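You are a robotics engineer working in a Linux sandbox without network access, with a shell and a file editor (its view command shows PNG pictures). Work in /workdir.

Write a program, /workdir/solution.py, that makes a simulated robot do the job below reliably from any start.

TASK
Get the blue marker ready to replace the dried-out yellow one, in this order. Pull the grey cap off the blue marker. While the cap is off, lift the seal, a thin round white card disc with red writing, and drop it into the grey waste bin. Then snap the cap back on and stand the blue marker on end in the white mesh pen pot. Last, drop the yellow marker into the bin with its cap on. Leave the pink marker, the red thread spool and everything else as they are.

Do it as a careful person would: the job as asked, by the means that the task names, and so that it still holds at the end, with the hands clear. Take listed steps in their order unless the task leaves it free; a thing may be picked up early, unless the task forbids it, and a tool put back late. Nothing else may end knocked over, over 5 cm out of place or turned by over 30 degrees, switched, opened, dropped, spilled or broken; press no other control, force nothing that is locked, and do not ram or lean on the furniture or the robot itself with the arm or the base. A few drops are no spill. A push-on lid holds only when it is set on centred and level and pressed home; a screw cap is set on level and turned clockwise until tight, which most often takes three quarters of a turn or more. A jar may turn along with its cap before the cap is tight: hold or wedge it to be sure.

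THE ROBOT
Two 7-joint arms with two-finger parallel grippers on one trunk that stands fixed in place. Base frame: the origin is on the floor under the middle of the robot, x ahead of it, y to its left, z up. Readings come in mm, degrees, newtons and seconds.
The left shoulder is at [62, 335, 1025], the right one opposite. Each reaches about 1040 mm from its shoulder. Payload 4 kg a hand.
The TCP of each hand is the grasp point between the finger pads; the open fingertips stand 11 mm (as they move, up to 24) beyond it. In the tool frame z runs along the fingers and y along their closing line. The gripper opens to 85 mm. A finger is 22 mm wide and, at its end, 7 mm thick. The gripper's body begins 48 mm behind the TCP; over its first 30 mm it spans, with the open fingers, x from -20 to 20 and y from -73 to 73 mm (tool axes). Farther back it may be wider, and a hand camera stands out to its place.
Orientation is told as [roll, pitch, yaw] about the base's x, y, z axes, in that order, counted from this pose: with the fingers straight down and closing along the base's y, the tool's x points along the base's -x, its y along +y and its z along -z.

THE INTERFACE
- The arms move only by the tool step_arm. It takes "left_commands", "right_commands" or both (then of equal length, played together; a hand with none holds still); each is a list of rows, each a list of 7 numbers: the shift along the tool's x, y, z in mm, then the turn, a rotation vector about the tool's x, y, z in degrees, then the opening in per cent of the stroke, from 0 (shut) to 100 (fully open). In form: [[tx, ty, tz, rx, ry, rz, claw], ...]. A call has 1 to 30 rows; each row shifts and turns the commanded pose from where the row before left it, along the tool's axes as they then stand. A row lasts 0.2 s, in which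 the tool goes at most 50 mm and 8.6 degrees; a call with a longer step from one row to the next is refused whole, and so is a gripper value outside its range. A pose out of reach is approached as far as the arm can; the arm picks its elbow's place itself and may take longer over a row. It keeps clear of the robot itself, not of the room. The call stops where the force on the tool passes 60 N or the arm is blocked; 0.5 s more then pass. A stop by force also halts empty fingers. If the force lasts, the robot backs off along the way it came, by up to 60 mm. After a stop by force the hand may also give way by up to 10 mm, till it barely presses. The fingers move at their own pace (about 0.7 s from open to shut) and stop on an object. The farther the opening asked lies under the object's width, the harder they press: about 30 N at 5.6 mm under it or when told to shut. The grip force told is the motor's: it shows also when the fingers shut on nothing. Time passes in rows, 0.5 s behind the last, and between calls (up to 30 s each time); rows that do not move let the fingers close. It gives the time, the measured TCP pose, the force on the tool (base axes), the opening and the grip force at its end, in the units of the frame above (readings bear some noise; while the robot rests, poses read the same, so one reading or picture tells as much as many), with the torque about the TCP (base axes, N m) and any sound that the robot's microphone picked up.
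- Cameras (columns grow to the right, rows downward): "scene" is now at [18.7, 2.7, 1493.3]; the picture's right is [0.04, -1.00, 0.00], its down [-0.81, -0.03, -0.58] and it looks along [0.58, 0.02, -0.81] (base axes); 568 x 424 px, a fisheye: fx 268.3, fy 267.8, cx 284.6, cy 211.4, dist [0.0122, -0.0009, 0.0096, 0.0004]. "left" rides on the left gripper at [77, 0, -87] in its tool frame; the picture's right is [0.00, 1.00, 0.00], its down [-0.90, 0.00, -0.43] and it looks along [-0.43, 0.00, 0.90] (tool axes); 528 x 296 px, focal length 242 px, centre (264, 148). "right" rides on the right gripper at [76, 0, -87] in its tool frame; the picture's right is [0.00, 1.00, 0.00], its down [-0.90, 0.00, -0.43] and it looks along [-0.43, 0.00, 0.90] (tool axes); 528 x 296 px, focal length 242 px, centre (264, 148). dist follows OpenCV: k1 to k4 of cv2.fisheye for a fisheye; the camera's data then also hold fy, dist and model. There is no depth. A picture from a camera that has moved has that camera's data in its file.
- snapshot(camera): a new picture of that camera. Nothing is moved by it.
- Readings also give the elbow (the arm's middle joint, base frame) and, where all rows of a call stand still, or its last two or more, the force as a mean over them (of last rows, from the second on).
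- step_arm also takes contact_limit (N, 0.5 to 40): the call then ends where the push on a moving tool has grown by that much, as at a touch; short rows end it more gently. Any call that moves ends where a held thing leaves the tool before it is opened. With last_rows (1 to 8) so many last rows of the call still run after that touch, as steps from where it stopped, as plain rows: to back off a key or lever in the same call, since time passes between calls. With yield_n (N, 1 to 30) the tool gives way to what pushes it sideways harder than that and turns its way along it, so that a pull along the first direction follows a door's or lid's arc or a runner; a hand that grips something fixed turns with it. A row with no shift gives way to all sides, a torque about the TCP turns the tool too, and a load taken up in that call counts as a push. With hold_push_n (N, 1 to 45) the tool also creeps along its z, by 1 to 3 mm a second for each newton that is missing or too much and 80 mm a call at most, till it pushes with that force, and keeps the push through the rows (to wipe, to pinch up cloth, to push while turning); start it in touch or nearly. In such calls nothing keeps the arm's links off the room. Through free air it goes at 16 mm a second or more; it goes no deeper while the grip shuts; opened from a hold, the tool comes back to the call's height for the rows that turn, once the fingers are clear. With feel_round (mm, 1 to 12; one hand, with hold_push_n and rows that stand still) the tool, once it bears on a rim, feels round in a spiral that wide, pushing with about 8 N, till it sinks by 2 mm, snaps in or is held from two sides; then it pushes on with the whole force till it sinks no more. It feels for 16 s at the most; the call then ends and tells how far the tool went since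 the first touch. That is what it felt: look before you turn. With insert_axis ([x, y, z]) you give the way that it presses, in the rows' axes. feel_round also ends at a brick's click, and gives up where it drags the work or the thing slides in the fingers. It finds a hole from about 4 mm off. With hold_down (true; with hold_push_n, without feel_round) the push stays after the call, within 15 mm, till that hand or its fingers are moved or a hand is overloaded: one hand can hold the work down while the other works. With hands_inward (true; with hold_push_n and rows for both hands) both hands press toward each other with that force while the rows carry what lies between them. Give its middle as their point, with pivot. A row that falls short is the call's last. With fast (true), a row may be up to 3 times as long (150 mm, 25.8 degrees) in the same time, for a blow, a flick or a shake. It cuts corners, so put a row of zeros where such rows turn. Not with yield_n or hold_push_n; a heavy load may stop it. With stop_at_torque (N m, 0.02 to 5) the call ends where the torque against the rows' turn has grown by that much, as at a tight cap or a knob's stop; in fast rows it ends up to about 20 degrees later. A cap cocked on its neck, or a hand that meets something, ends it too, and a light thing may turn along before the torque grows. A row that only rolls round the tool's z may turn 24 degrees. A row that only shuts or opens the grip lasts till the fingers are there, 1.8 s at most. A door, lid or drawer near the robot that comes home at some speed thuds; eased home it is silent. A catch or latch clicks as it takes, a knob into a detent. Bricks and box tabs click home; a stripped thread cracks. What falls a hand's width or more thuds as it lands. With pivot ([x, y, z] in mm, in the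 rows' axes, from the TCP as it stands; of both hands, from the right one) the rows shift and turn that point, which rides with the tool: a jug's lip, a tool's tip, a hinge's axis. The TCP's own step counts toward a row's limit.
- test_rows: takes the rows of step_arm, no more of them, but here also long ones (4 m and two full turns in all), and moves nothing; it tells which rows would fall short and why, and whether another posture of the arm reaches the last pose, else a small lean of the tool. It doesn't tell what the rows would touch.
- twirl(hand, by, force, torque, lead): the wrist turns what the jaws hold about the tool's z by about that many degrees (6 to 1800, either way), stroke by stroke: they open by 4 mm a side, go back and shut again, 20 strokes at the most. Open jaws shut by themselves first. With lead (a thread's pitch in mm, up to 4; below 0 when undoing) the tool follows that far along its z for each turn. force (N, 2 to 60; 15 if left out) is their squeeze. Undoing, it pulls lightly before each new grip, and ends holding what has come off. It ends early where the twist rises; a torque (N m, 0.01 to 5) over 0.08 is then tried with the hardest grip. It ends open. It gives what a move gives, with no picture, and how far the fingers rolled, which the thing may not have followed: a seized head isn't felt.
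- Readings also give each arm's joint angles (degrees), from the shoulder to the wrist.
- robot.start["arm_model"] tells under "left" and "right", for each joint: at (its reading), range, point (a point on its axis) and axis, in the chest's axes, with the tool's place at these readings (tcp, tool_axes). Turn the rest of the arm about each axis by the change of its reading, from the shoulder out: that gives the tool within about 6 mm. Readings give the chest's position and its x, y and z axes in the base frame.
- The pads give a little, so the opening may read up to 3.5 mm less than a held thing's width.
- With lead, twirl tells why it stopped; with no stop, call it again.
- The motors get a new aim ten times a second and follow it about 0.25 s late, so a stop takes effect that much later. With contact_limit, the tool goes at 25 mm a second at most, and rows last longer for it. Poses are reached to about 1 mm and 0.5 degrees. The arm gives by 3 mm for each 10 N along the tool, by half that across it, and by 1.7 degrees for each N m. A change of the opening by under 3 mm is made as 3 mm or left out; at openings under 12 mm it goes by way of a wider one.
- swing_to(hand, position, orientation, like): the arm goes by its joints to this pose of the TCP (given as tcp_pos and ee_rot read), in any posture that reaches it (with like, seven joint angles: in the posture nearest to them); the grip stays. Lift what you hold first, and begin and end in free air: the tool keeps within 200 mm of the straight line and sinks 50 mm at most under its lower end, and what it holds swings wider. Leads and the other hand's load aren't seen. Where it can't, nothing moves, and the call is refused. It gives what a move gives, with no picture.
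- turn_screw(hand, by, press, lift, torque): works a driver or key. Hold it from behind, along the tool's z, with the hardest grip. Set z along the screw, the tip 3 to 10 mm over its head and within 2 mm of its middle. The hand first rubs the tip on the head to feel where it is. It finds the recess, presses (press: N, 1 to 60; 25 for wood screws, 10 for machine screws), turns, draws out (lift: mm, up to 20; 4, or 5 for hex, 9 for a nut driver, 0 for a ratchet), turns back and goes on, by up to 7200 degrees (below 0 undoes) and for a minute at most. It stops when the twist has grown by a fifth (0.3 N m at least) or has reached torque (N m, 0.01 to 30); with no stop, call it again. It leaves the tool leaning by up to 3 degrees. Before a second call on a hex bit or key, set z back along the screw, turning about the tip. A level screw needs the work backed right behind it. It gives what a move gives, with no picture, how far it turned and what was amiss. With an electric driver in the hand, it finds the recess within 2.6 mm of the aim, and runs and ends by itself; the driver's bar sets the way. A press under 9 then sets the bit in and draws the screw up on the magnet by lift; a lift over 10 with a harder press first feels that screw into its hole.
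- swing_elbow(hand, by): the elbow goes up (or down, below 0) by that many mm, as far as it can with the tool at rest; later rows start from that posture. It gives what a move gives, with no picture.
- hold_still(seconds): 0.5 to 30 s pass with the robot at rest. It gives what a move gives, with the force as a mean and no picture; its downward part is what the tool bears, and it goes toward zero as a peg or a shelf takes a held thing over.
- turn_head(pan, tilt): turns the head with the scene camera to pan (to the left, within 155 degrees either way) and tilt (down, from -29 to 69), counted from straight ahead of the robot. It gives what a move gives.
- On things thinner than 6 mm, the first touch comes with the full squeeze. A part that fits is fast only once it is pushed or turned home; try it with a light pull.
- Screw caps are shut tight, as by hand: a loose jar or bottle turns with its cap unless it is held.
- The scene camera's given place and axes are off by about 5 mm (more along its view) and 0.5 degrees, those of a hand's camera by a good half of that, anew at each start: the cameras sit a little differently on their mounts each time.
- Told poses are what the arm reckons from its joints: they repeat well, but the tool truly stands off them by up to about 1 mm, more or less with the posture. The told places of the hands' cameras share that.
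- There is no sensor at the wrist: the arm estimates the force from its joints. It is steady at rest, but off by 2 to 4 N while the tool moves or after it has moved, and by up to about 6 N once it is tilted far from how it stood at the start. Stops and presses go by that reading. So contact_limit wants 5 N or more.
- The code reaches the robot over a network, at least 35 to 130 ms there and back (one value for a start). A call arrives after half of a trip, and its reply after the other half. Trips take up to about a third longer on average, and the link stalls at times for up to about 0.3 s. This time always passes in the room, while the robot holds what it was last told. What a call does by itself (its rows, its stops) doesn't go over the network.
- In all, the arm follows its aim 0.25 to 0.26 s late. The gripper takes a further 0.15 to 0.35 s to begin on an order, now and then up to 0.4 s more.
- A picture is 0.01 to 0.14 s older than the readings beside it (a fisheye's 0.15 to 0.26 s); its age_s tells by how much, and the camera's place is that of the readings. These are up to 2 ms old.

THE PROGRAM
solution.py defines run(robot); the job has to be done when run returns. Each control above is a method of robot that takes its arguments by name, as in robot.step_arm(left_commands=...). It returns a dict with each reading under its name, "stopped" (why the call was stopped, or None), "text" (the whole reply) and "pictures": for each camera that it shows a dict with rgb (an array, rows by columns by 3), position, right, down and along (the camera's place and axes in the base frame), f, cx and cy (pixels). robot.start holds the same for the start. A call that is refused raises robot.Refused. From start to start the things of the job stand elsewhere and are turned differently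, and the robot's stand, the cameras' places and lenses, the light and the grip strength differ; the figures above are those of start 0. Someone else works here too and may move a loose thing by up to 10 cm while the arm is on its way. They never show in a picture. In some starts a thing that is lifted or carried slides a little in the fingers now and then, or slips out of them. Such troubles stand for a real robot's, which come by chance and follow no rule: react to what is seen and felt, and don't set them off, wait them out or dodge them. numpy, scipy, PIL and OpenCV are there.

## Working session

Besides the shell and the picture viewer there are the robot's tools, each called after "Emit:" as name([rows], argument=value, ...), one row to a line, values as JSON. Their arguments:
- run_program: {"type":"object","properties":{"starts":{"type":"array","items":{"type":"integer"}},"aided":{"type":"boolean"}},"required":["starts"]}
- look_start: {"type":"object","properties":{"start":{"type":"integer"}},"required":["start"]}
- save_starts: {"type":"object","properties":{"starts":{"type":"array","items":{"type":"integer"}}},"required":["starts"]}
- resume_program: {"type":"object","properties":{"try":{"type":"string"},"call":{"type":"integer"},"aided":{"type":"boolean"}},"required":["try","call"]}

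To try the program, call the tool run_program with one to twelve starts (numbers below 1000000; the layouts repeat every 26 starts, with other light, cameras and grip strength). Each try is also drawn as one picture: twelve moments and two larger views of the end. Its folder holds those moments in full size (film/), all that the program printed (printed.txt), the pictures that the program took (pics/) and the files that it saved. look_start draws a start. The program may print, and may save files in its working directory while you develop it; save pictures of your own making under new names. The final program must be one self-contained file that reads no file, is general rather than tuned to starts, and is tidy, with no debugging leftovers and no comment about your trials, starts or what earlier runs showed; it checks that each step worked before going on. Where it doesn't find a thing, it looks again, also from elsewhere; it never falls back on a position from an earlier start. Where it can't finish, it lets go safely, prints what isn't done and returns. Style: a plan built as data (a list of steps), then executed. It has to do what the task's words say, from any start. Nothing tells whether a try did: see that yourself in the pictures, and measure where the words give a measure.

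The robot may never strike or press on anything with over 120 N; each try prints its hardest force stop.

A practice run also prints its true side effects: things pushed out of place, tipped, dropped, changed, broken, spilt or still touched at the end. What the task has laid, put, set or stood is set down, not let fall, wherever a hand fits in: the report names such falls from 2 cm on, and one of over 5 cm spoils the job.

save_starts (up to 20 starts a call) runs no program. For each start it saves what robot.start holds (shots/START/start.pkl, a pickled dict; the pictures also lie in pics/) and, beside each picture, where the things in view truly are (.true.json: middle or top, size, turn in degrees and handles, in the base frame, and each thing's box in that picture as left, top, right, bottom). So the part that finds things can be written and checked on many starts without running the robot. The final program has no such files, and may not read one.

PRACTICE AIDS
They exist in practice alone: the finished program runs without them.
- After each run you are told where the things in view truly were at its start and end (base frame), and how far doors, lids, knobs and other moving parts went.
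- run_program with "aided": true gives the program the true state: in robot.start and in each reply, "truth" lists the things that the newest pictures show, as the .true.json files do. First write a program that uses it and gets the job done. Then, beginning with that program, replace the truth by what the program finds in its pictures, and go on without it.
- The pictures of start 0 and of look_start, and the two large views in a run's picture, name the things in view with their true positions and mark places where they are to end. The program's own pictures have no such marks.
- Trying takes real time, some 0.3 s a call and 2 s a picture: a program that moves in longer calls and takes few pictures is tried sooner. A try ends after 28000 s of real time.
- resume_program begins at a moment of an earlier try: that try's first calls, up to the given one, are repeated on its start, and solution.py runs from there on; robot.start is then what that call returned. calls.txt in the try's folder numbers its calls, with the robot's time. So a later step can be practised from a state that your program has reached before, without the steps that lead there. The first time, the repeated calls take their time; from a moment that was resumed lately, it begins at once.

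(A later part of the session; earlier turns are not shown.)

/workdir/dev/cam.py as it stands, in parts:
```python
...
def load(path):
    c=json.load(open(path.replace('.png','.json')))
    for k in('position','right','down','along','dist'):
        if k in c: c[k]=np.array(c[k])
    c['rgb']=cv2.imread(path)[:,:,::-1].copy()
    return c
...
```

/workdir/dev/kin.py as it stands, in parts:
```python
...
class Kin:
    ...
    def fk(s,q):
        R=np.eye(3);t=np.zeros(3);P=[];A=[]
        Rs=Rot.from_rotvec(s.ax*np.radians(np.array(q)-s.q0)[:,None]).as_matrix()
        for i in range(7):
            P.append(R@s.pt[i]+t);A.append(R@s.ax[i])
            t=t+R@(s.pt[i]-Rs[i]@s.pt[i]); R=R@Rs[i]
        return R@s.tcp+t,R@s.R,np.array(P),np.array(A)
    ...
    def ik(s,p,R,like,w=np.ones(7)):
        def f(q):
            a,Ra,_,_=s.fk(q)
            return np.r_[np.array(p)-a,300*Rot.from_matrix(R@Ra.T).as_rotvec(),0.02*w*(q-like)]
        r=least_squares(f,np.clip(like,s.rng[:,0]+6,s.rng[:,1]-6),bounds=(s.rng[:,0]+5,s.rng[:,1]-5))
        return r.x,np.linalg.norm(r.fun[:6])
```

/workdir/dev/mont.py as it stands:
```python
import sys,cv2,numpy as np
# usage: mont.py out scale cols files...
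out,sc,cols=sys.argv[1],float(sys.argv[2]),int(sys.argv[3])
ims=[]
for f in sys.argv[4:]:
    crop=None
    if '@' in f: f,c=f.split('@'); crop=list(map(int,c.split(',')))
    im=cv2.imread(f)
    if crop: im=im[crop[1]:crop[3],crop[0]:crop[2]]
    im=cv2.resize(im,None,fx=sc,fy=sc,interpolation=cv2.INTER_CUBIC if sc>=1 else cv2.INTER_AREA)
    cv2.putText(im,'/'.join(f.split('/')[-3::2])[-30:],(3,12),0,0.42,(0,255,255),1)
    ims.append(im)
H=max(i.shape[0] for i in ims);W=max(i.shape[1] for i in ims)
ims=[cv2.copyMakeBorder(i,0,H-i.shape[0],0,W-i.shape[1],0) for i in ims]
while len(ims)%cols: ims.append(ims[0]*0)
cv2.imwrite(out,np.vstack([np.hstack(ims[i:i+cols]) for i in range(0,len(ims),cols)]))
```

```bash
cd /workdir; cat > dev/base1.py <<'E'
import numpy as np, pickle, json
from scipy.spatial.transform import Rotation as Rot
R0=np.diag([-1.,1.,-1.])
def rpy(r): return Rot.from_euler('xyz',r,degrees=True).as_matrix()@R0
def axes(z,x):
    z=np.array(z,float); z/=np.linalg.norm(z); x=np.array(x,float); x=x-z*(x@z); x/=np.linalg.norm(x)
    return np.column_stack([x,np.cross(z,x),z])
def tool(az,dip,x):
    az,dip=np.radians([az,dip]); return axes([np.cos(dip)*np.cos(az),np.cos(dip)*np.sin(az),-np.sin(dip)],x)
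class B:
    def __init__(s,robot):
        s.r=robot; s.last=robot.start; s.claw={'left':100,'right':100}; s.cmd={h:s.pose(h) for h in s.claw}; s.T={}; s.log=[]
        s.note(robot.start)
    def note(s,r):
        for t in r.get('truth',[]):
            n=t['name']; p=np.array(t.get('centre',t.get('top')),float)
            if n in('marker','marker cap'):
                k=n
                if n=='marker':
                    if 'blue' not in s.T: k='blue' if p[1]<-30 else 'yellow'
                    elif 'yellow' not in s.T: k='blue' if p[1]<-30 else 'yellow'
                    else: k=min(('blue','yellow'),key=lambda q:np.linalg.norm(s.T[q]-p))
                else: continue
            elif n=='pen pot': k='pot'; p[2]=764
            elif 'topper' in n: k='seal'
            elif n=='waste bin': k='bin'
            elif 'spool' in n: k='spool'
            else: continue
            if k in s.T and np.linalg.norm(s.T[k]-p)>4: print('   MOVED',k,s.T[k],'->',p,t['yaw'],t.get('tilt'))
            s.T[k]=p
    def pose(s,h): return np.array(s.last[h+'_tcp_pos']),rpy(s.last[h+'_ee_rot'])
    def go(s,h,p=None,R=None,claw=None,step=45,turn=8,tag='',**k):
        p0,Ra=s.cmd[h]; R=Ra if R is None else R; p=p0 if p is None else np.array(p,float)
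        if claw is not None: s.claw[h]=claw
        rv=Rot.from_matrix(Ra.T@R).as_rotvec(degrees=True); d=p-p0
        n=int(max(1,np.ceil(np.linalg.norm(d)/step),np.ceil(np.linalg.norm(rv)/turn)))
        rows=[];dR=Rot.from_rotvec(rv/n,degrees=True).as_matrix()
        for i in range(n):
            rows.append([*map(float,Ra.T@d/n),*map(float,rv/n),float(s.claw[h])]); Ra=Ra@dR
        for i in range(0,len(rows),30):
            s.last=s.r.step_arm(**{h+'_commands':rows[i:i+30]},**k)
            if s.last['stopped']: break
        m,Rm=s.pose(h); l=s.last
        extra=[x for x in l['text'].split('\n') if not x.startswith(('left_','right_','chest','head','clock','left joints','right joints'))]
        print(tag,h[0],l['clock'],np.round(p,1),'e',np.round(m-p,1),round(np.degrees(Rot.from_matrix(Rm.T@R).magnitude()),1),'F',l[h+'_ft_force'],'w',l[h+'_grip_width'],l[h+'_gripper_force'],'q',np.round(l[h+'_joint angles']).astype(int),l['stopped'] or '',extra or '')
        s.cmd[h]=(m,Rm) if l['stopped'] or any('reach' in x for x in extra) else (p,R)
        return l
    def snap(s,c,tag):
        r=s.r.snapshot(camera=c); s.note(r)
        s.log.append(dict(tag=tag,cam=c,pic=r['pictures'][c],truth=r.get('truth'),T=dict(s.T),read={k:v for k,v in s.last.items() if k not in('pictures','truth')},own={k:v for k,v in r.items() if k not in('pictures','truth')}))
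        pickle.dump(s.log,open('log.pkl','wb'))
E
cat > dev/e3.py <<'E'
def run(robot):
    b=B(robot); T=b.T; up=np.array([0,0,1.])
    robot.turn_head(pan=0,tilt=55)
    b.go('right',[500,-400,1130],rpy([0,0,0])); b.go('left',[470,230,1230],rpy([0,0,0]))
    b.snap('scene','survey'); b.snap('left','survey'); b.snap('right','survey')
    if 'bin' not in T: T['bin']=np.array([550,320,895.])
    t=np.radians(35); Rr=tool(90,55,up); Rl=tool(-90,55,up)
    zt=760+23.5*np.cos(t)+11*np.sin(t); off=23.5*np.sin(t)-11*np.cos(t)
    PL=lambda: np.array([T['blue'][0],T['blue'][1]+25+off,zt])
    PR=lambda: np.array([T['blue'][0],T['blue'][1]-58-off,zt])
    b.go('left',[470,0,1120],rpy([0,0,60]))
    b.go('left',PL()+[0,-10,110],Rl); b.snap('left','blue_high')
    b.go('left',PL()+[0,0,30],Rl); b.snap('left','blue_low')
    pl=PL()
    b.go('left',pl+[0,0,15],claw=45); b.go('left',pl,step=6); b.go('left',claw=0,tag='gripL')
    b.go('right',PR()+[0,0,150],Rr); b.go('right',PR()+[0,0,40],Rr); b.snap('right','cap_low')
    pr=PR()
    b.go('right',pr+[0,0,15],claw=45); b.go('right',pr,step=6); b.go('right',claw=0,tag='gripR')
    b.go('right',pr+[0,-20,0],step=3,tag='pull'); b.go('right',pr+[0,-55,0],step=10); b.snap('right','pulled')
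    b.go('left',claw=45); b.go('left',pl+[0,0,120],claw=100)
    S=T['seal']; Rv=tool(20,60,[0.3,-1,0])
    b.go('left',S+[0,0,70]-Rv[:,2]*20,Rv); b.snap('left','seal_top')
    S=T['seal']
    a=np.radians(16); Rs=tool(0,16,[0,-1,0]); z=Rs[:,2]; u=np.array([np.sin(a),0,np.cos(a)])
    PS=lambda: T['seal']+[-17,0,0]+u*9-z*23.5
    b.go('left',PS()+[-30,0,70],tool(25,35,[0.4,-1,0]),claw=32)
    b.go('left',PS()+[-30,0,30],Rs); b.go('left',PS()+[-25,0,0]); b.snap('left','seal_side')
    ps=PS()
    b.go('left',ps,step=5); b.go('left',claw=0,tag='pinch')
    b.go('left',ps+[0,0,60],step=15); b.snap('left','seal_lifted'); b.snap('scene','seal_lifted')
    b.go('left',[ps[0]-60,ps[1],1090],tool(40,50,[1,-1,0]))
    Rb=rpy([0,0,90])
    b.go('left',[*T['bin'][:2],1100],Rb); b.snap('left','bin_seal')
    b.go('left',[*T['bin'][:2],1090],Rb); b.go('left',claw=100,tag='drop'); b.snap('left','bin_after_seal')
    b.go('left',[500,0,1090],tool(-90,70,up))
    b.go('left',PL()+[0,0,30],Rl); b.snap('left','barrel_low')
    pl=PL()
    b.go('left',pl+[0,0,15],claw=45); b.go('left',pl,step=6); b.go('left',claw=0,tag='gripL')
    pr=PR()
    b.go('right',pr+[0,-35,0],step=10); b.snap('right','before_snap')
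    b.go('right',pr+[0,-8,0],step=4,tag='in')
    for d in (-4,0,3,6,9,12,15):
        r=b.go('right',pr+[0,d,0],step=2,tag='push%d'%d); print('     L',r['left_tcp_pos'],r['left_ft_force'])
        if 'click' in r['text'] or 'snap' in r['text']: break
    b.go('right',pr,step=3); b.snap('right','snapped')
    b.go('left',claw=45); b.go('left',pl+[0,0,150],claw=100); b.go('left',[450,50,1120],Rb)
    b.go('right',pr+[0,0,30],step=10); b.snap('right','lifted'); b.go('right',pr+[0,0,230],step=30)
    P=T['pot']; az=np.degrees(np.arctan2(P[1]+335,P[0]-62))-70; Rp=tool(az,35,-up)
    tail=Rr.T@(np.array([T['blue'][0],pr[1]+off+58+65,768])-pr)
    PP=lambda: T['pot']-Rp@tail
    b.go('right',[pr[0]-60,pr[1]-30,1030],rpy([0,0,-90]))
    b.go('right',PP()+[0,0,130],Rp,step=30); b.snap('right','above_pot'); b.snap('scene','above_pot')
    b.go('right',PP()+[0,0,10],step=20); b.go('right',PP()+[0,0,-6],step=2,contact_limit=5,tag='down')
    b.go('right',claw=45,tag='release'); p=b.cmd['right'][0]; b.go('right',p-Rp[:,2]*70,step=15); b.snap('right','pot_after')
    b.go('right',p-Rp[:,2]*70+up*150,claw=100); b.go('right',[450,-400,1130],rpy([0,0,-45]))
    Ry=tool(-90,85,up); Y=lambda: T['yellow']+[0,-5,17.5]
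    b.go('left',Y()+[0,-30,120],Ry); b.snap('left','yellow_high'); b.go('left',Y()+[0,0,30],claw=45); b.snap('left','yellow_low')
    y=Y(); b.go('left',y,step=8); b.go('left',claw=0,tag='gripY')
    b.go('left',y+[0,-20,80],step=20); b.go('left',[y[0]-60,y[1]-20,1085],Rb)
    b.go('left',[*T['bin'][:2],1085]); b.snap('left','bin_yellow'); b.go('left',claw=100,tag='drop'); b.snap('left','bin_after_yellow')
    b.go('left',[450,150,1150]); b.snap('scene','end')
E
cat dev/base1.py dev/e3.py > solution.py
```

```text
(no output)
```

Emit:
run_program(starts=[1], aided=true)

```text
start 1: the program ran to its end; ended at 128 s after 98 calls; force stops 0; side effects: red gems was pushed out of place; white ribbon was pushed out of place; picture: runs/006_start1/film.png
truly, at the start (base frame, mm): marker middle [550.0, -152.0, 768.0], turned -90.0 degrees; round greeting topper middle [550.0, -10.0, 803.0], turned -90.0 degrees; pen pot top [421.0, -492.0, 764.0], turned 15.0 degrees; marker middle [530.0, 88.0, 768.0], turned -90.0 degrees; waste bin middle [489.0, 364.0, 895.0], turned 178.0 degrees
truly, at the end (base frame, mm): marker middle [550.0, -152.0, 768.0], turned -90.0 degrees; round greeting topper middle [506.0, 365.0, 764.0], turned -87.0 degrees; bin top [489.0, 364.0, 764.0], turned 178.0 degrees; pen pot top [421.0, -492.0, 764.0], turned 15.0 degrees; marker middle [488.0, 360.0, 772.0], turned -160.0 degrees; pen pot middle [421.0, -492.0, 809.0], turned 15.0 degrees; waste bin middle [489.0, 364.0, 895.0], turned 178.0 degrees; marker cap middle [421.0, -489.0, 782.0], turned 86.0 degrees; marker cap middle [465.0, 308.0, 772.0], turned -159.0 degrees; thread spool middle [550.0, -10.0, 781.0], turned -90.0 degrees; glue bottle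 middle [690.0, 165.0, 816.0], turned -70.0 degrees
truly, parts that move: rhinestone pack end turns from -30 (shut) to 30 (open) degrees: 16.5 at the start, 16.5 to 16.6 on the way, 16.5 at the end; gift box lip turns from 0 (shut) to 36 (open) degrees: -0 at the start, -0 to -0 on the way, -0 at the end; gift box lip turns from 0 (shut) to 36 (open) degrees: -0 at the start, -0 to -0 on the way, -0 at the end; tapered flap turns from 90 (shut) to -2 (open) degrees: -2 at the start, -2 to -2 on the way, -2 at the end; gift box side turns from 0 (shut) to 10 (open) degrees: 0 at the start, 0 to 0 on the way, 0 at the end; square flap turns from 90 (shut) to 6 (open) degrees: 6 at the start, 6 to 6 on the way, 6 at the end; gift box lip turns from 0 (shut) to 36 (open) degrees: -0 at the start, -0 to -0 on the way, -0 at the end; card blank front turns from 0 (shut) to 150 (open) degrees: 30 at the start, 30 to 30 on the way, 30 at the end
33.0 q [164 -45 137 118  72  91  15]  
down r 104.7 [ 422.1 -474.5  885.5] e [-0.1  1.2  1. ] 0.3 F [0.2, 2.6, 1.6] w 15.2 32.5 q [162 -49 135 118  73  92  12]  
release r 106.0 [ 422.1 -474.5  885.5] e [-0.1  1.2  1. ] 0.3 F [0.2, 2.5, 1.7] w 38.4 0.1 q [162 -49 135 118  73  92  12]  ['heard: thud']
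 r 107.8 [ 425.7 -417.2  925.6] e [0.4 1.2 0.8] 0.2 F [-0.3, 3.9, 1.5] w 38.4 0.0 q [168 -46 130 112  66  99  14]  
   MOVED yellow [530.  88. 768.] -> [ 550. -152.  768.] -90.0 90
   MOVED yellow [ 550. -152.  768.] -> [530.  88. 768.] -90.0 90
   MOVED spool [550. -10. 781.] -> [ 824. -415.  765.] -136.0 0
 r 109.8 [ 425.7 -417.2 1075.6] e [0.2 1.4 1.3] 0.3 F [-1.1, 3.4, 0.8] w 85.2 0.1 q [162 -30 123 102  60 109  35]  
 r 112.3 [ 450. -400. 1130.] e [ 0.7 -0.4  0.9] 0.5 F [-0.7, 0.0, -0.9] w 85.2 0.1 q [116 -34  86  80  34 100 111]  
 l 114.1 [530.   53.  905.5] e [0.5 0.  0.1] 0.3 F [1.4, 0.5, 0.7] w 85.2 0.1 q [ 10  42 -33  80  20  62  46]  
   MOVED yellow [530.  88. 768.] -> [ 550. -152.  768.] -90.0 90
   MOVED yellow [ 550. -152.  768.] -> [530.  88. 768.] -90.0 90
   MOVED spool [ 824. -415.  765.] -> [550. -10. 781.] -90.0 0
 l 115.9 [530.   83.  815.5] e [ 0.5 -0.1  0. ] 0.4 F [1.7, 1.1, -0.6] w 38.0 0.1 q [  8  47 -30  88  24  49  46]  
   MOVED yellow [530.  88. 768.] -> [ 550. -152.  768.] -90.0 90
   MOVED yellow [ 550. -152.  768.] -> [530.  88. 768.] -90.0 90
 l 117.4 [530.   83.  785.5] e [ 0.7  0.2 -0.6] 0.4 F [0.2, -0.2, -0.4] w 38.0 0.0 q [  8  50 -29  90  25  45  45]  
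gripY l 118.8 [530.   83.  785.5] e [ 0.7  0.2 -0.4] 0.4 F [0.3, -0.1, 0.0] w 15.6 32.9 q [  8  50 -29  90  25  45  45]  
 l 120.4 [530.   63.  865.5] e [ 0.4 -0.5 -0.1] 0.4 F [1.8, 1.3, -0.7] w 15.6 32.7 q [  9  44 -32  84  21  56  46]  
 l 122.2 [ 470.   63. 1085.] e [-0.4  0.2 -0.2] 0.2 F [3.2, 2.0, 0.4] w 15.6 33.1 q [ 13  28 -36  67  16  89  44]  
 l 124.2 [ 489.  364. 1085.] e [0.  0.4 0.3] 0.3 F [1.6, -0.8, -0.3] w 15.6 32.5 q [-28  19 -33  79  10  84  85]  
   MOVED yellow [530.  88. 768.] -> [ 550. -152.  768.] -90.0 90
   MOVED yellow [ 550. -152.  768.] -> [ 489.  371. 1067.] -100.0 94
drop l 126.1 [ 489.  364. 1085.] e [-0.1 -0.2 -0.2] 0.3 F [2.1, -0.2, 0.0] w 85.2 0.0 q [-27  19 -33  80  10  84  85]  ['heard: thud']
   MOVED blue [ 885. -359.  768.] -> [ 550. -152.  768.] -90.0 90
   MOVED yellow [ 489.  371. 1067.] -> [488. 360. 772.] -160.0 90
 l 128.0 [ 450.  150. 1150.] e [-0.7 -0.1 -0.9] 0.4 F [2.6, 1.5, -0.6] w 85.2 0.1 q [  1  20 -38  68  12  96  54]
```

```bash
cd /workdir; cut -c1-200 runs/006_start1/printed.txt | sed 's/  */ /g' | head -72; ls runs/006_start1
```

```text
 r 3.3 [ 500. -400. 1130.] e [ 0. -0.3 -0.4] 0.1 F [-0.7, 1.9, -1.5] w 85.2 0.1 q [128 -34 99 70 35 101 161] 
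 l 5.4 [ 470. 230. 1230.] e [-0.4 0.3 -0.4] 0.0 F [1.6, 0.5, -0.5] w 85.2 0.0 q [ 8 18 -9 51 3 111 164] 
 l 8.8 [ 470. 0. 1120.] e [0.2 0.4 0.4] 0.1 F [0.6, -0.2, 0.2] w 85.2 0.1 q [37 31 -4 51 2 98 80] 
 l 11.5 [ 550. -132.5 895.6] e [-0.9 -0.5 -0.3] 0.3 F [2.2, 0.8, -3.2] w 85.2 0.1 q [ 24 47 -12 76 -31 43 79] 
 MOVED spool [550. -10. 781.] -> [ 774. -379. 765.] -125.0 0
 l 12.7 [ 550. -122.5 815.6] e [-0.3 -0.4 0.5] 0.2 F [1.1, 2.4, -2.6] w 85.2 0.0 q [ 21 53 -15 80 -33 34 87] 
 MOVED spool [ 774. -379. 765.] -> [550. -10. 781.] -90.0 0
 MOVED spool [550. -10. 781.] -> [ 774. -379. 765.] -125.0 0
 l 15.0 [ 550. -122.5 800.6] e [0.5 0.6 0.7] 0.1 F [0.1, 0.1, -2.3] w 38.8 0.0 q [ 20 55 -16 81 -33 33 89] 
 l 16.2 [ 550. -122.5 785.6] e [-0.1 0.1 0.4] 0.1 F [-0.7, 1.4, -0.7] w 38.8 0.0 q [ 20 57 -17 81 -33 31 90] 
gripL l 17.6 [ 550. -122.5 785.6] e [0. 0. 0.5] 0.1 F [0.1, 1.3, 0.2] w 15.6 33.1 q [ 20 57 -17 81 -33 31 90] 
 r 20.6 [ 550. -214.5 935.6] e [-0.4 0.1 -0.4] 0.3 F [-1.3, -0.7, -0.6] w 85.2 0.2 q [138 -47 122 92 4 55 83] 
 r 22.0 [ 550. -214.5 825.6] e [-0.6 0.3 -0.2] 0.2 F [-1.9, 0.3, -2.2] w 85.2 0.1 q [141 -57 129 98 9 42 87] 
 r 23.5 [ 550. -214.5 800.6] e [-0.3 0.1 -0.3] 0.2 F [-1.6, 0.0, -2.4] w 38.8 0.1 q [141 -60 130 98 10 40 88] 
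 r 24.6 [ 550. -214.5 785.6] e [-0.2 -0.3 -0.5] 0.2 F [-1.0, -0.8, -0.9] w 38.8 0.0 q [142 -61 130 98 11 38 88] 
gripR r 26.0 [ 550. -214.5 785.6] e [ 0. -0. 0.5] 0.1 F [0.2, -0.2, 0.4] w 15.2 32.8 q [141 -61 130 98 11 38 88] 
pull r 28.0 [ 550. -234.5 785.6] e [-0.8 1.3 0.4] 0.3 F [-3.5, 2.5, 1.0] w 15.2 33.0 q [140 -61 131 98 11 40 90] ['heard: pop']
 r 29.4 [ 550. -269.5 785.6] e [0. 0.7 0.3] 0.4 F [-1.1, 1.2, 2.7] w 15.2 32.9 q [136 -62 130 96 12 43 92] 
 l 30.7 [ 550. -122.5 785.6] e [-0.4 0.3 0.5] 0.1 F [1.7, 0.6, -1.7] w 38.8 0.2 q [ 20 57 -17 81 -33 31 90] 
 l 32.4 [ 550. -122.5 905.6] e [-0.2 0.4 0.4] 0.2 F [-1.2, 0.6, -2.1] w 85.2 0.0 q [ 23 45 -12 77 -32 44 81] 
 l 34.5 [540.6 -13.4 890.3] e [ 0.3 0.4 -0. ] 0.3 F [3.4, 0.6, 0.5] w 85.2 0.0 q [71 43 37 89 3 41 25] 
 MOVED spool [ 774. -379. 765.] -> [550. -10. 781.] -90.0 0
 l 37.5 [482.9 -10. 888.1] e [0.3 0.5 0.6] 0.1 F [4.3, 0.8, 0.7] w 26.8 0.0 q [ 93 52 44 99 34 41 -23] 
 l 40.8 [482.9 -10. 848.1] e [0.2 0.4 0.9] 0.1 F [4.0, -0.9, -0.3] w 26.8 0.0 q [ 74 58 6 121 109 68 -91] 
 l 41.6 [487.9 -10. 818.1] e [0.5 0.5 0.1] 0.2 F [3.1, -1.1, -0.2] w 26.8 0.1 q [ 74 63 6 119 110 70 -94] 
 l 43.3 [512.9 -10. 818.1] e [0.5 0.8 0.2] 0.2 F [2.8, 2.0, -1.4] w 26.8 0.1 q [ 71 63 8 118 114 68 -93] 
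pinch l 44.7 [512.9 -10. 818.1] e [0.3 0.6 0.4] 0.2 F [3.4, 2.2, -0.8] w 0.4 24.5 q [ 71 63 8 118 113 68 -93] 
 l 46.0 [512.9 -10. 878.1] e [0.4 0.7 0.4] 0.1 F [3.2, 1.2, -0.8] w 0.4 24.9 q [ 71 53 8 120 112 65 -86] 
 MOVED seal [550. -10. 803.] -> [552. -10. 867.] -90.0 17
 l 48.5 [ 452.9 -10. 1090. ] e [-0.5 -0.8 0. ] 0.2 F [3.6, 0.5, 0.0] w 0.4 24.5 q [ 59 31 -7 70 42 92 -22] 
 l 51.9 [ 489. 364. 1100.] e [ 0.8 -1.1 0.7] 0.3 F [0.8, 1.3, -1.7] w 0.4 24.8 q [-33 21 -43 76 14 88 82] 
 MOVED seal [552. -10. 867.] -> [ 490. 362. 1060.] -90.0 91
 MOVED blue [ 550. -152. 768.] -> [ 885. -359. 768.] 172.0 90
 l 53.5 [ 489. 364. 1090.] e [0.1 0. 0.7] 0.3 F [1.3, 0.2, -0.2] w 0.4 25.1 q [-33 21 -43 78 14 86 82] 
drop l 55.1 [ 489. 364. 1090.] e [-0.1 0.2 0.8] 0.3 F [1.5, 0.3, -0.2] w 85.2 0.0 q [-34 21 -43 78 14 86 82] ['heard: thud']
 MOVED yellow [530. 88. 768.] -> [ 550. -152. 768.] -90.0 90
 MOVED seal [ 490. 362. 1060.] -> [509. 364. 764.] -90.0 180
 l 57.6 [ 500. 0. 1090.] e [ 0.2 -1.2 0.1] 0.4 F [0.0, 1.9, -0.3] w 85.2 0.1 q [ 3 32 -46 68 8 75 48] 
 l 60.0 [ 885. -329.5 815.6] e [-209.1 178. 146.6] 7.9 F [0.4, 0.0, -2.1] w 85.2 0.0 q [ 28 73 -38 3 14 90 57] ['left hand out of reach, approached as far as the arm can: row 7 (row 7: joi
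 MOVED spool [550. -10. 781.] -> [ 774. -379. 765.] -125.0 0
 MOVED spool [ 774. -379. 765.] -> [550. -10. 781.] -90.0 0
 l 61.5 [ 885. -329.5 800.6] e [-207.5 176.6 159.8] 0.1 F [0.7, 0.0, -2.4] w 38.8 0.0 q [ 29 74 -38 1 15 91 57] ['left hand out of reach, approached as far as the arm can: row 1 (row 1: joi
 l 63.6 [ 885. -329.5 785.6] e [-203.5 171.5 166.8] 0.8 F [-0.5, 0.3, -1.4] w 38.8 0.0 q [ 29 74 -38 1 15 90 57] ['left hand out of reach, approached as far as the arm can: row 2 (row 2: jo
gripL l 65.0 [ 681.5 -158. 952.4] e [0.8 0.1 0.2] 0.1 F [-0.6, -0.1, -2.0] w 0.0 25.9 q [ 29 74 -38 1 15 90 57] 
 r 71.3 [ 885. -456.5 785.6] e [-125.7 70.1 0.8] 0.4 F [-2.7, -0.4, -2.0] w 15.2 32.7 q [159 -89 130 2 16 100 106] ['right hand out of reach, approached as far as the arm can: row 1 (row 1:
 MOVED spool [550. -10. 781.] -> [ 812. -405. 765.] -131.0 0
in r 73.4 [ 885. -429.5 785.6] e [-122. 41.6 1.2] 0.8 F [-0.5, 0.8, -1.8] w 15.2 32.7 q [159 -89 130 1 16 100 106] ['right hand out of reach, approached as far as the arm can: row 2 (row 2
push-4 r 77.0 [ 885. -425.5 785.6] e [-115.9 35.3 1.2] 1.2 F [-1.1, 0.0, -1.7] w 15.2 32.5 q [159 -89 130 1 16 99 106] ['right hand out of reach, approached as far as the arm can: row 3 (r
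 L [682.3, -157.9, 952.5] [0.3, 1.0, -1.9]
push0 r 80.3 [ 885. -421.5 785.6] e [-111.7 31.2 1. ] 0.8 F [-1.0, -1.2, -1.2] w 15.2 32.9 q [159 -89 130 1 16 98 106] 
 L [682.3, -157.9, 952.5] [0.3, 1.1, -1.8]
push3 r 81.4 [ 885. -418.5 785.6] e [-110.5 30.8 0.9] 0.8 F [-1.2, -0.2, -0.6] w 15.2 32.9 q [160 -89 130 1 16 98 106] 
 L [682.3, -157.9, 952.5] [0.0, 1.2, -1.9]
push6 r 82.5 [ 885. -415.5 785.6] e [-110.3 30.6 0.8] 0.7 F [-1.6, -0.7, -1.1] w 15.2 32.9 q [160 -89 130 1 16 98 106] 
 L [682.3, -157.9, 952.5] [0.1, 0.9, -1.8]
push9 r 83.5 [ 885. -412.5 785.6] e [-110.3 29.6 0.9] 0.7 F [-0.8, -0.8, -0.8] w 15.2 33.3 q [158 -88 135 6 12 95 105] 
 L [682.3, -157.9, 952.5] [-0.1, 1.1, -1.9]
push12 r 84.5 [ 885. -409.5 785.6] e [-110.4 30.2 1. ] 0.7 F [-0.2, -0.3, -0.3] w 15.2 32.9 q [158 -87 135 9 12 93 105] 
 L [682.4, -157.9, 952.5] [0.2, 1.2, -1.9]
push15 r 85.5 [ 885. -406.5 785.6] e [-109.5 30.2 0.6] 0.7 F [-0.8, -0.3, -0.5] w 15.2 33.1 q [158 -87 135 9 12 93 104] 
 L [682.4, -157.9, 952.5] [0.0, 1.1, -1.9]
 r 87.2 [ 885. -421.5 785.6] e [-110.8 29.8 0.9] 1.0 F [-0.4, 0.5, -0.4] w 15.2 32.6 q [159 -89 135 1 12 98 106] 
 MOVED spool [ 812. -405. 765.] -> [ 824. -415. 765.] -136.0 0
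 l 88.8 [ 681.5 -158. 952.4] e [0.8 0.1 0.2] 0.1 F [-0.2, 1.1, -1.9] w 38.0 0.1 q [ 29 74 -38 1 15 90 57] 
 l 90.2 [ 885. -329.5 935.6] e [-201.8 171. 16.6] 0.4 F [0.6, 0.9, -0.9] w 85.2 0.1 q [ 29 74 -38 1 14 89 57] ['left hand out of reach, approached as far as the arm can: row 1 (row 1: joi
 l 93.0 [ 450. 50. 1120.] e [-0.4 0.2 -0.5] 0.2 F [1.5, -0.4, -0.7] w 85.2 0.0 q [ 16 27 -35 63 15 94 43] 
 r 94.5 [ 885. -421.5 815.6] e [-111.5 31.1 1.1] 1.1 F [-0.2, -1.0, -2.2] w 15.2 32.6 q [159 -87 134 1 12 100 105] 
 r 95.6 [ 885. -421.5 1015.6] e [-113. 31. -180.9] 1.1 F [-1.7, -0.6, -1.4] w 15.2 32.5 q [159 -85 134 2 12 101 104] ['right hand out of reach, approached as far as the arm can: row 1 (row 1:
 r 96.3 [ 825. -451.5 1030. ] e [ -51.9 58.2 -186.1] 32.4 F [-0.6, 0.1, -1.7] w 15.2 32.7 q [160 -84 134 2 14 101 104] ['right hand out of reach, approached as far as the arm can: row 1 (row 1:
 r 100.5 [ 422.1 -474.5 1021.5] e [-0.2 0.6 0.6] 0.2 F [-0.6, 3.1, 0.2] w 15.2 32.4 q [160 -29 135 111 63 94 35] 
 MOVED spool [ 824. -415. 765.] -> [550. -10. 781.] -90.0 0
 MOVED yellow [ 550. -152. 768.] -> [530. 88. 768.] -90.0 90
calls.txt
film
film.png
log.pkl
pics
printed.txt
solution.py
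```

```bash
cd /workdir/dev; python3 - <<'E'
from kin import *
np.set_printoptions(precision=0,suppress=True,linewidth=170)
for s in range(26):
    st=pickle.load(open(f'../shots/{s}/start.pkl','rb'))
    print(s,np.array(st['left_joint angles']),np.array(st['right_joint angles']))
st=pickle.load(open('../shots/0/start.pkl','rb')); K=Kin(st,'left'); KR=Kin(st,'right')
for k,p in((K,[450,150,1200]),(KR,[450,-300,1200]),(KR,[500,-400,1150]),(KR,[350,-200,1220])):
    print(k.ik(p,rpy([0,0,0]),np.array([20,20,0,60,0,100,150]),np.array([0,0,5,0,0,0,0])+.01))
E
```

```text
0 [ 26.   7.  -8.  63.   1. 110. 146.] [ 29.   8.  -6.  61.   1. 111. 146.]
1 [ 21.   7. -15.  67.   2. 106. 145.] [108. -12.  64.  78.  11. 107. 139.]
2 [101. -12.  59.  79.  10. 107. 140.] [ 39.  13.   0.  59.   0. 108. 141.]
3 [ 32.   8.  -3.  61.   0. 111. 146.] [ 31.   4.  -0.  70.   0. 106. 148.]
4 [ 34.  10.  -2.  63.   0. 107. 144.] [ 99.  -8.  61.  74.   8. 110. 144.]
5 [ 28.   8.  -8.  66.   1. 106. 145.] [ 29.   4.  -3.  70.   0. 106. 149.]
6 [ 39.  14.  -0.  58.   0. 108. 140.] [ 84.  -8.  49.  75.   6. 110. 147.]
7 [ 27.   8.  -9.  66.   1. 106. 144.] [ 29.   1.  -0.  73.   0. 106. 151.]
8 [ 32.   6.  -1.  68.   0. 106. 147.] [ 31.   9.  -5.  65.   1. 107. 144.]
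9 [ 33.  15.  -9.  51.   3. 114. 139.] [ 29.  -0.   2.  75.   0. 106. 152.]
10 [ 39.  16.  -2.  56.   0. 109. 139.] [ 34.  -0.   7.  75.   0. 106. 152.]
11 [ 34.  10.  -2.  63.   0. 107. 143.] [ 32.   5.  -0.  69.   0. 106. 147.]
12 [ 29.   6.  -4.  69.   0. 106. 147.] [ 29.   5.  -3.  69.   0. 106. 148.]
13 [ 30.   5.  -4.  69.   0. 106. 147.] [ 31.   7.  -2.  63.   0. 110. 147.]
14 [ 36.  13.  -2.  55.   0. 112. 142.] [ 79.  -6.  47.  78.   4. 106. 149.]
15 [ 29.   6.  -4.  68.   0. 106. 147.] [ 32.   5.  -0.  69.   0. 106. 148.]
16 [ 35.  11.  -2.  62.   0. 107. 143.] [ 51.  -2.  23.  76.   1. 106. 152.]
17 [ 38.  11.   0.  61.  -0. 107. 143.] [ 66.  -4.  37.  77.   2. 106. 151.]
18 [ 25.  12. -17.  57.   4. 112. 140.] [ 38.  -1.  10.  75.   0. 106. 152.]
19 [ 31.  10.  -7.  63.   1. 107. 142.] [ 32.   5.  -0.  69.   0. 106. 147.]
20 [ 30.   5.  -1.  64.   0. 111. 149.] [ 36.  12.  -2.  61.   0. 107. 142.]
21 [ 36.  13.  -4.  60.   1. 108. 141.] [ 32.   1.   3.  74.   0. 106. 151.]
22 [ 27.   6.  -6.  62.   1. 112. 147.] [ 30.   5.  -2.  69.   0. 106. 147.]
23 [ 27.   5.  -6.  69.   1. 106. 147.] [ 29.   1.   0.  74.  -0. 106. 151.]
24 [ 27.   1.  -1.  74.   0. 106. 152.] [ 34.  10.  -2.  64.   0. 107. 144.]
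25 [ 33.   9.  -1.  60.   0. 112. 146.] [ 30.   2.   0.  72.   0. 106. 150.]
(array([ 25.,  17.,  -0.,  57.,   0., 105., 155.]), np.float64(1.0541072282785059e-07))
(array([-14.,  13., -26.,  64.,   6., 104., 170.]), np.float64(0.29405036056169864))
(array([-41.,  27., -58.,  64.,  23., 100., 170.]), np.float64(0.3532038909878889))
(array([ 24.,   2.,  -0.,  72.,   0., 106., 156.]), np.float64(2.42231325510322e-07))
```

```bash
cd /workdir; python3 - <<'E'
import pickle
L=pickle.load(open('runs/006_start1/log.pkl','rb'))
S=set()
for l in L:
    for t in l['truth'] or []: S.add((t['name'],tuple(t['size'])))
print(sorted(S))
E
cd dev; python3 - <<'E'
from kin import *
np.set_printoptions(precision=0,suppress=True,linewidth=170)
st=pickle.load(open('../shots/0/start.pkl','rb')); K=Kin(st,'left'); KR=Kin(st,'right')
ql,e=K.ik([350,330,1230],rpy([0,0,60]),np.array([0,10,0,60,0,100,120]),np.array([0,0,5,0,0,0,0])+.01);print(ql,e)
qr,e=KR.ik([420,-500,1180],rpy([0,0,-60]),np.array([0,10,0,60,0,100,120]),np.array([0,0,5,0,0,0,0])+.01);print(qr,e)
for k,h,q1 in((K,'left',ql),(KR,'right',qr)):
    P=[]
    for s in range(26):
        q0=np.array(pickle.load(open(f'../shots/{s}/start.pkl','rb'))[h+'_joint angles'])
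        P+=[k.fk(q0+(q1-q0)*f)[0] for f in np.linspace(0,1,11)]
    print(np.min(P,0),np.max(P,0))
E
```

```text
[ -0.  -1.  -0.  74.   0. 107. 120.] 1.8511197710051618e-07
[-25.  12.   0.  68.   0. 100. 145.] 4.545103503712178e-07
[ 312.   63. 1220.] [ 390.  330. 1253.]
[ 306. -500. 1180.] [ 459.  -79. 1247.]Traceback (most recent call last):
  File "<stdin>", line 5, in <module>
KeyError: 'size'
```

```bash
cd /workdir/dev; python3 - <<'E'
from kin import *
np.set_printoptions(precision=0,suppress=True,linewidth=170)
st=pickle.load(open('../shots/0/start.pkl','rb')); K=Kin(st,'left'); KR=Kin(st,'right')
ql,e=K.ik([480,300,1220],rpy([0,0,20]),np.array([0,10,0,60,0,100,120]),np.array([0,0,5,0,0,0,0])+.01);print(ql,e)
qr,e=KR.ik([480,-400,1170],rpy([0,0,-30]),np.array([0,10,0,60,0,100,120]),np.array([0,0,5,0,0,0,0])+.01);print(qr,e)
E
cd ..; python3 - <<'E'
s=open('dev/base1.py').read()
s=s.replace("""                if n=='marker':
""","""                if n=='marker' and p[0]<800:
""").replace("elif 'spool' in n: k='spool'","elif n=='thread spool': k='spool'")
s=s.replace("""                    if 'blue' not in s.T: k='blue' if p[1]<-30 else 'yellow'
                    elif 'yellow' not in s.T: k='blue' if p[1]<-30 else 'yellow'
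                    else: k=min(('blue','yellow'),key=lambda q:np.linalg.norm(s.T[q]-p))
""","""                    k='blue' if p[1]<s.T.get('seal',[0,-30])[1] else 'yellow'
""")
s+='''    def swing(s,h,p,r,like):
        s.last=s.r.swing_to(hand=h,position=p,orientation=r,like=like); s.cmd[h]=(np.array(p,float),rpy(r))
        print('swing',s.last['clock'],s.last[h+'_tcp_pos'],s.last[h+'_joint angles'])
'''
open('dev/base1.py','w').write(s)
s=open('dev/e3.py').read()
s=s.replace("b.go('right',[500,-400,1130],rpy([0,0,0])); b.go('left',[470,230,1230],rpy([0,0,0]))","b.swing('right',[480,-400,1170],[0,0,-30],[-9,18,0,63,0,99,159]); b.swing('left',[480,300,1220],[0,0,20],[4,18,0,54,0,108,156])")
open('dev/e3.py','w').write(s)
E
cat dev/base1.py dev/e3.py > solution.py
```

```text
[  4.  17.  -0.  54.   0. 109. 156.] 4.3999455273277636e-07
[-10.  16.  -0.  65.   0.  99. 160.] 4.635525748487873e-07
```

Emit:
run_program(starts=[1], aided=true)

```text
start 1: the program ran to its end; ended at 116 s after 91 calls; force stops 0; side effects: none; picture: runs/007_start1/film.png
truly, at the start (base frame, mm): marker middle [550.0, -152.0, 768.0], turned -90.0 degrees; round greeting topper middle [550.0, -10.0, 803.0], turned -90.0 degrees; pen pot top [421.0, -492.0, 764.0], turned 15.0 degrees; marker middle [530.0, 88.0, 768.0], turned -90.0 degrees; waste bin middle [489.0, 364.0, 895.0], turned 178.0 degrees
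truly, at the end (base frame, mm): marker middle [422.0, -492.0, 829.0], turned 87.0 degrees; round greeting topper middle [508.0, 363.0, 764.0], turned -90.0 degrees; bin top [489.0, 364.0, 764.0], turned 178.0 degrees; pen pot top [421.0, -492.0, 764.0], turned 15.0 degrees; marker middle [442.0, 368.0, 772.0], turned 6.0 degrees; marker cap middle [422.0, -492.0, 886.0], turned 86.0 degrees; pen pot middle [421.0, -492.0, 809.0], turned 15.0 degrees; waste bin middle [489.0, 364.0, 895.0], turned 178.0 degrees; marker cap middle [449.0, 311.0, 772.0], turned 6.0 degrees; thread spool middle [550.0, -10.0, 781.0], turned -90.0 degrees; glue bottle middle [690.0, 165.0, 816.0], turned -70.0 degrees
truly, parts that move: gift box lip turns from 0 (shut) to 36 (open) degrees: -0 at the start, -0 to -0 on the way, -0 at the end; gift box lip turns from 0 (shut) to 36 (open) degrees: -0 at the start, -0 to -0 on the way, -0 at the end; tapered flap turns from 90 (shut) to -2 (open) degrees: -2 at the start, -2 to -2 on the way, -2 at the end; gift box side turns from 0 (shut) to 10 (open) degrees: 0 at the start, 0 to 0 on the way, 0 at the end; square flap turns from 90 (shut) to 6 (open) degrees: 6 at the start, 6 to 6 on the way, 6 at the end; rhinestone pack end turns from -30 (shut) to 30 (open) degrees: 16.5 at the start, 16.5 to 16.5 on the way, 16.5 at the end; gift box lip turns from 0 (shut) to 36 (open) degrees: -0 at the start, -0 to -0 on the way, -0 at the end; card blank front turns from 0 (shut) to 150 (open) degrees: 30 at the start, 30 to 30 on the way, 30 at the end
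5] 0.1 F [1.4, 2.5, 2.5] w 15.2 32.6 q [ 29  39  19 117  50  57  33] stopped in row 8 (right hand): the force on the tool changed by as much as was asked; the commanded pose now lies on the row's line, as far along as the tool got ["stopped in row 8 (right hand): the force on the tool changed by as much as was asked; the commanded pose now lies on the row's line, as far along as the tool got"]
release r 92.2 [ 423.2 -474.1  891. ] e [0. 0. 0.] 0.1 F [1.2, 2.3, 1.3] w 38.4 0.1 q [ 29  39  19 117  50  57  33]  
 r 93.8 [ 426.8 -416.9  931.2] e [ 0.2 -0.1 -0.2] 0.1 F [0.9, 3.3, 1.8] w 38.4 0.2 q [ 34  35  15 112  44  68  37]  
   MOVED blue [530.  88. 768.] -> [ 422. -492.  829.] 87.0 0
   MOVED blue [ 422. -492.  829.] -> [530.  88. 768.] -90.0 90
 r 95.3 [ 426.8 -416.9 1081.2] e [ 0.1  0.3 -0.6] 0.5 F [0.0, 3.6, 0.3] w 85.2 0.1 q [ 34  20  15 100  44  88  54]  
 r 98.0 [ 450. -400. 1130.] e [ 1.  -0.7 -0.5] 0.2 F [-0.6, 1.4, -0.8] w 85.2 0.1 q [  2  11  17  79  -3  90 149]  
 l 99.8 [530.   53.  905.5] e [-0.5  1.1  0.4] 0.3 F [1.1, 0.3, -0.3] w 85.2 0.0 q [ 10  42 -33  80  20  62  46]  
   MOVED blue [530.  88. 768.] -> [ 422. -492.  829.] 87.0 0
   MOVED blue [ 422. -492.  829.] -> [530.  88. 768.] -90.0 90
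 l 101.6 [530.   83.  815.5] e [-1.5  1.3  0.1] 0.5 F [2.9, 0.3, -2.0] w 38.0 0.1 q [  8  47 -30  88  23  49  46]  
   MOVED blue [530.  88. 768.] -> [ 422. -492.  829.] 87.0 0
   MOVED blue [ 422. -492.  829.] -> [530.  88. 768.] -90.0 90
 l 103.3 [530.   83.  785.5] e [-1.2  2.4  0. ] 0.5 F [1.3, 0.6, -0.7] w 38.0 0.0 q [  8  50 -29  90  25  45  45]  
gripY l 104.7 [530.   83.  785.5] e [-1.1  2.5  0.2] 0.5 F [1.4, 0.9, -0.5] w 15.6 33.2 q [  8  50 -29  90  25  45  45]  
 l 106.3 [530.   63.  865.5] e [-0.9  1.5  0.7] 0.5 F [2.8, 0.0, -2.4] w 15.6 32.7 q [  9  44 -32  84  21  57  46]  
 l 108.2 [ 470.   63. 1085.] e [-1.7  0.1  0.3] 0.5 F [3.3, -0.4, -1.7] w 15.6 32.7 q [ 13  28 -36  67  16  90  44]  
 l 111.0 [ 489.  364. 1085.] e [-1.4  0.   1.9] 0.5 F [2.0, -0.6, -0.5] w 15.6 33.0 q [-27  19 -33  79  11  85  84]  
   MOVED blue [530.  88. 768.] -> [ 422. -492.  829.] 87.0 0
   MOVED yellow [530.  88. 768.] -> [ 487.  368. 1069.] -110.0 95
drop l 113.8 [ 489.  364. 1085.] e [-1.3 -0.1  1.9] 0.5 F [2.2, -0.7, 0.0] w 85.2 0.1 q [-27  19 -33  79  11  85  84]  ['heard: thud']
   MOVED yellow [ 487.  368. 1069.] -> [442. 368. 772.] 6.0 90
 l 115.7 [ 450.  150. 1150.] e [-1.3 -1.1  0.5] 0.6 F [2.3, 1.1, -0.1] w 85.2 0.0 q [  1  20 -38  67  12  97  54]
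```

```bash
cd /workdir; grep -v "MOVED blue" runs/007_start1/printed.txt | cut -c1-220 | sed 's/  */ /g' | sed -n '17,62p'; python3 dev/mont.py pics/a.png 0.9 3 $(ls runs/007_start1/pics/*.png | grep -v 000_ | sed -n '1,3p;8p;11,13p;16,20p')
```

```text
 l 33.0 [ 550. -122.5 905.6] e [-0.3 0.5 -0.1] 0.3 F [1.2, -1.1, -1.4] w 85.2 0.1 q [ 22 45 -12 77 -31 44 80] 
 l 35.0 [540.6 -13.4 890.3] e [ 0.4 0. -0.1] 0.5 F [3.3, 0.5, -0.9] w 85.2 0.0 q [72 44 38 89 2 41 26] 
 l 37.9 [482.9 -10. 888.1] e [ 0.4 0.5 -0.1] 0.3 F [4.0, -0.1, -0.5] w 26.8 0.1 q [ 93 52 44 99 34 41 -23] 
 l 41.0 [482.9 -10. 848.1] e [ 0.4 -0.2 0.8] 0.2 F [2.6, 0.1, -1.3] w 26.8 0.0 q [ 75 58 8 121 110 67 -91] 
 l 41.8 [487.9 -10. 818.1] e [ 0. -0.5 -0.3] 0.1 F [1.9, -0.4, -1.0] w 26.8 0.1 q [ 74 63 7 119 110 68 -94] 
 l 43.5 [512.9 -10. 818.1] e [0.1 0.5 0.4] 0.2 F [3.3, 2.3, -1.7] w 26.8 0.0 q [ 72 63 8 118 114 67 -93] 
pinch l 44.9 [512.9 -10. 818.1] e [0. 0.5 0.5] 0.2 F [3.1, 2.3, -1.6] w 0.4 24.2 q [ 72 63 8 118 114 67 -93] 
 l 46.3 [512.9 -10. 878.1] e [0.3 0.2 0.3] 0.2 F [3.1, 0.5, -2.1] w 0.4 25.0 q [ 72 53 10 120 112 64 -86] 
 MOVED seal [550. -10. 803.] -> [552. -10. 867.] -90.0 17
 l 48.8 [ 452.9 -10. 1090. ] e [-0.4 0. 0.2] 0.2 F [3.2, -0.8, 0.2] w 0.4 24.5 q [ 59 31 -6 70 42 91 -22] 
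 l 51.4 [ 489. 364. 1100.] e [-0.7 0. 0.2] 0.4 F [1.5, -1.3, -1.1] w 0.4 25.1 q [-32 20 -41 77 13 88 83] 
 MOVED seal [552. -10. 867.] -> [ 488. 363. 1059.] -90.0 91
 l 52.3 [ 489. 364. 1090.] e [-0.2 -0.1 0.8] 0.2 F [2.7, 0.2, 0.7] w 0.4 24.2 q [-32 20 -41 78 13 86 82] 
drop l 53.9 [ 489. 364. 1090.] e [-0.5 -0.7 0.6] 0.2 F [2.5, 0.1, 0.1] w 85.2 0.1 q [-32 20 -41 78 13 86 82] ['heard: thud']
 MOVED seal [ 488. 363. 1059.] -> [509. 363. 764.] -90.0 180
 l 56.4 [ 500. 0. 1090.] e [-0.4 -0.4 -0.2] 0.3 F [1.0, 0.2, -2.4] w 85.2 0.1 q [ 3 32 -45 68 7 75 48] 
 l 58.5 [ 550. -122.5 815.6] e [-0.8 0.3 0. ] 0.3 F [0.2, -0.8, -2.3] w 85.2 0.0 q [ 8 60 -42 80 10 30 56] 
 l 59.9 [ 550. -122.5 800.6] e [-0.7 0.7 -0.7] 0.3 F [1.4, 0.5, -0.9] w 38.8 0.0 q [ 8 62 -42 80 11 29 56] 
 l 61.1 [ 550. -122.5 785.6] e [-1. 0.7 -0.3] 0.3 F [1.4, -0.3, -0.6] w 38.8 0.1 q [ 8 63 -42 80 11 28 57] 
gripL l 62.5 [ 550. -122.5 785.6] e [-0.8 0.3 0.8] 0.3 F [0.4, 0.1, 1.8] w 15.6 32.8 q [ 8 63 -42 80 11 28 57] 
 r 63.5 [ 550. -249.5 785.6] e [ 0.2 -1. 0.4] 0.3 F [-1.5, -2.6, 1.4] w 15.2 32.8 q [-13 50 -3 96 -42 51 133] 
in r 65.8 [ 550. -222.5 785.6] e [-0.2 0.7 0.5] 0.1 F [-1.3, 0.0, -2.1] w 15.2 32.4 q [-11 49 -4 96 -44 49 131] 
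push-4 r 66.7 [ 550. -218.5 785.6] e [0. 0.8 0.8] 0.2 F [-0.3, -0.7, -1.1] w 15.2 32.6 q [-10 49 -4 97 -44 48 131] 
 L [549.3, -121.9, 786.4] [0.4, 0.3, 2.6]
push0 r 67.7 [ 550. -214.5 785.6] e [-0.1 -0. 0.6] 0.2 F [-0.2, -0.9, -1.6] w 15.2 32.7 q [-10 49 -5 97 -44 48 131] 
 L [549.5, -121.8, 786.4] [1.0, 0.6, 2.0]
push3 r 68.7 [ 550. -211.5 785.6] e [ 0.3 -1.8 0.7] 0.3 F [-0.9, -3.5, 0.4] w 15.2 32.7 q [-10 49 -5 97 -44 48 131] 
 L [549.8, -120.8, 786.2] [0.8, 2.4, 2.9]
push6 r 69.7 [ 550. -208.5 785.6] e [ 0.7 -3.4 0.7] 0.5 F [-0.7, -5.8, 0.0] w 15.2 32.9 q [-10 49 -5 97 -44 48 130] 
 L [550.2, -119.5, 786.3] [1.1, 4.5, 3.2]
push9 r 70.7 [ 550. -205.5 785.6] e [ 0.8 -5.1 0.7] 0.6 F [-1.4, -7.6, 0.2] w 15.2 32.0 q [-10 49 -5 97 -44 47 130] 
 L [550.5, -118.3, 786.2] [1.0, 6.3, 3.5]
push12 r 71.7 [ 550. -202.5 785.6] e [ 1.3 -6.8 0.9] 0.8 F [-1.7, -9.3, 1.0] w 15.2 32.9 q [ -9 49 -5 97 -44 47 130] 
 L [551.3, -116.8, 786.1] [0.9, 8.4, 3.8]
push15 r 72.7 [ 550. -199.5 785.6] e [ 1.4 -7.7 1. ] 0.8 F [-1.7, -11.5, 0.8] w 15.2 33.0 q [ -9 49 -5 97 -44 47 130] ['heard: snap']
 L [551.6, -115.8, 786.2] [0.5, 9.7, 4.5]
 r 74.2 [ 550. -214.5 785.6] e [-0.3 1.5 0.5] 0.1 F [-0.9, 2.5, 1.5] w 15.2 32.9 q [-10 49 -5 97 -44 48 131] 
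 l 75.7 [ 550. -122.5 785.6] e [-0.5 0.5 -0.4] 0.1 F [0.8, 2.6, -0.7] w 38.8 0.2 q [ 8 63 -42 80 11 27 57] 
 l 77.6 [ 550. -122.5 935.6] e [-0.9 0.3 0. ] 0.3 F [0.6, 0.5, -3.0] w 85.2 0.1 q [ 7 51 -46 74 7 44 52] 
 l 79.6 [ 450. 50. 1120.] e [-0.7 -0.2 0.2] 0.2 F [1.8, 0.4, -1.7] w 85.2 0.1 q [ 16 27 -37 63 16 95 42] 
 r 80.8 [ 550. -214.5 815.6] e [-0.3 -0.1 -0.3] 0.2 F [-0.2, -1.0, -3.0] w 15.2 32.6 q [ -9 46 -3 96 -43 51 128] 
 r 82.9 [ 550. -214.5 1015.6] e [-0.6 0.4 -0.3] 0.2 F [-0.1, -0.6, -2.7] w 15.2 33.1 q [ -8 29 0 84 -36 75 109] 
 r 84.5 [ 490. -244.5 1030. ] e [-0.2 -0.1 -0.4] 0.2 F [-1.2, 0.6, -0.4] w 15.2 32.9 q [15 19 6 87 -2 74 81] 
 r 86.7 [ 423.1 -474.5 1021.5] e [0.7 0.1 0.5] 0.2 F [-0.1, 3.5, 1.1] w 15.2 32.1 q [ 29 23 18 110 48 74 50] 
 r 88.7 [ 423.1 -474.5 901.5] e [-0.5 0.4 -0.5] 0.1 F [-0.9, 3.7, 1.3] w 15.2 32.6 q [ 28 38 18 117 51 59 34] 
down r 90.8 [ 423.1 -474.5 885.5] e [0.1 0.4 5.5] 0.1 F [1.4, 2.5, 2.5] w 15.2 32.6 q [ 29 39 19 117 50 57 33] stopped in row 8 (right hand): the force on the tool changed by as much as was asked; the commanded pos
```

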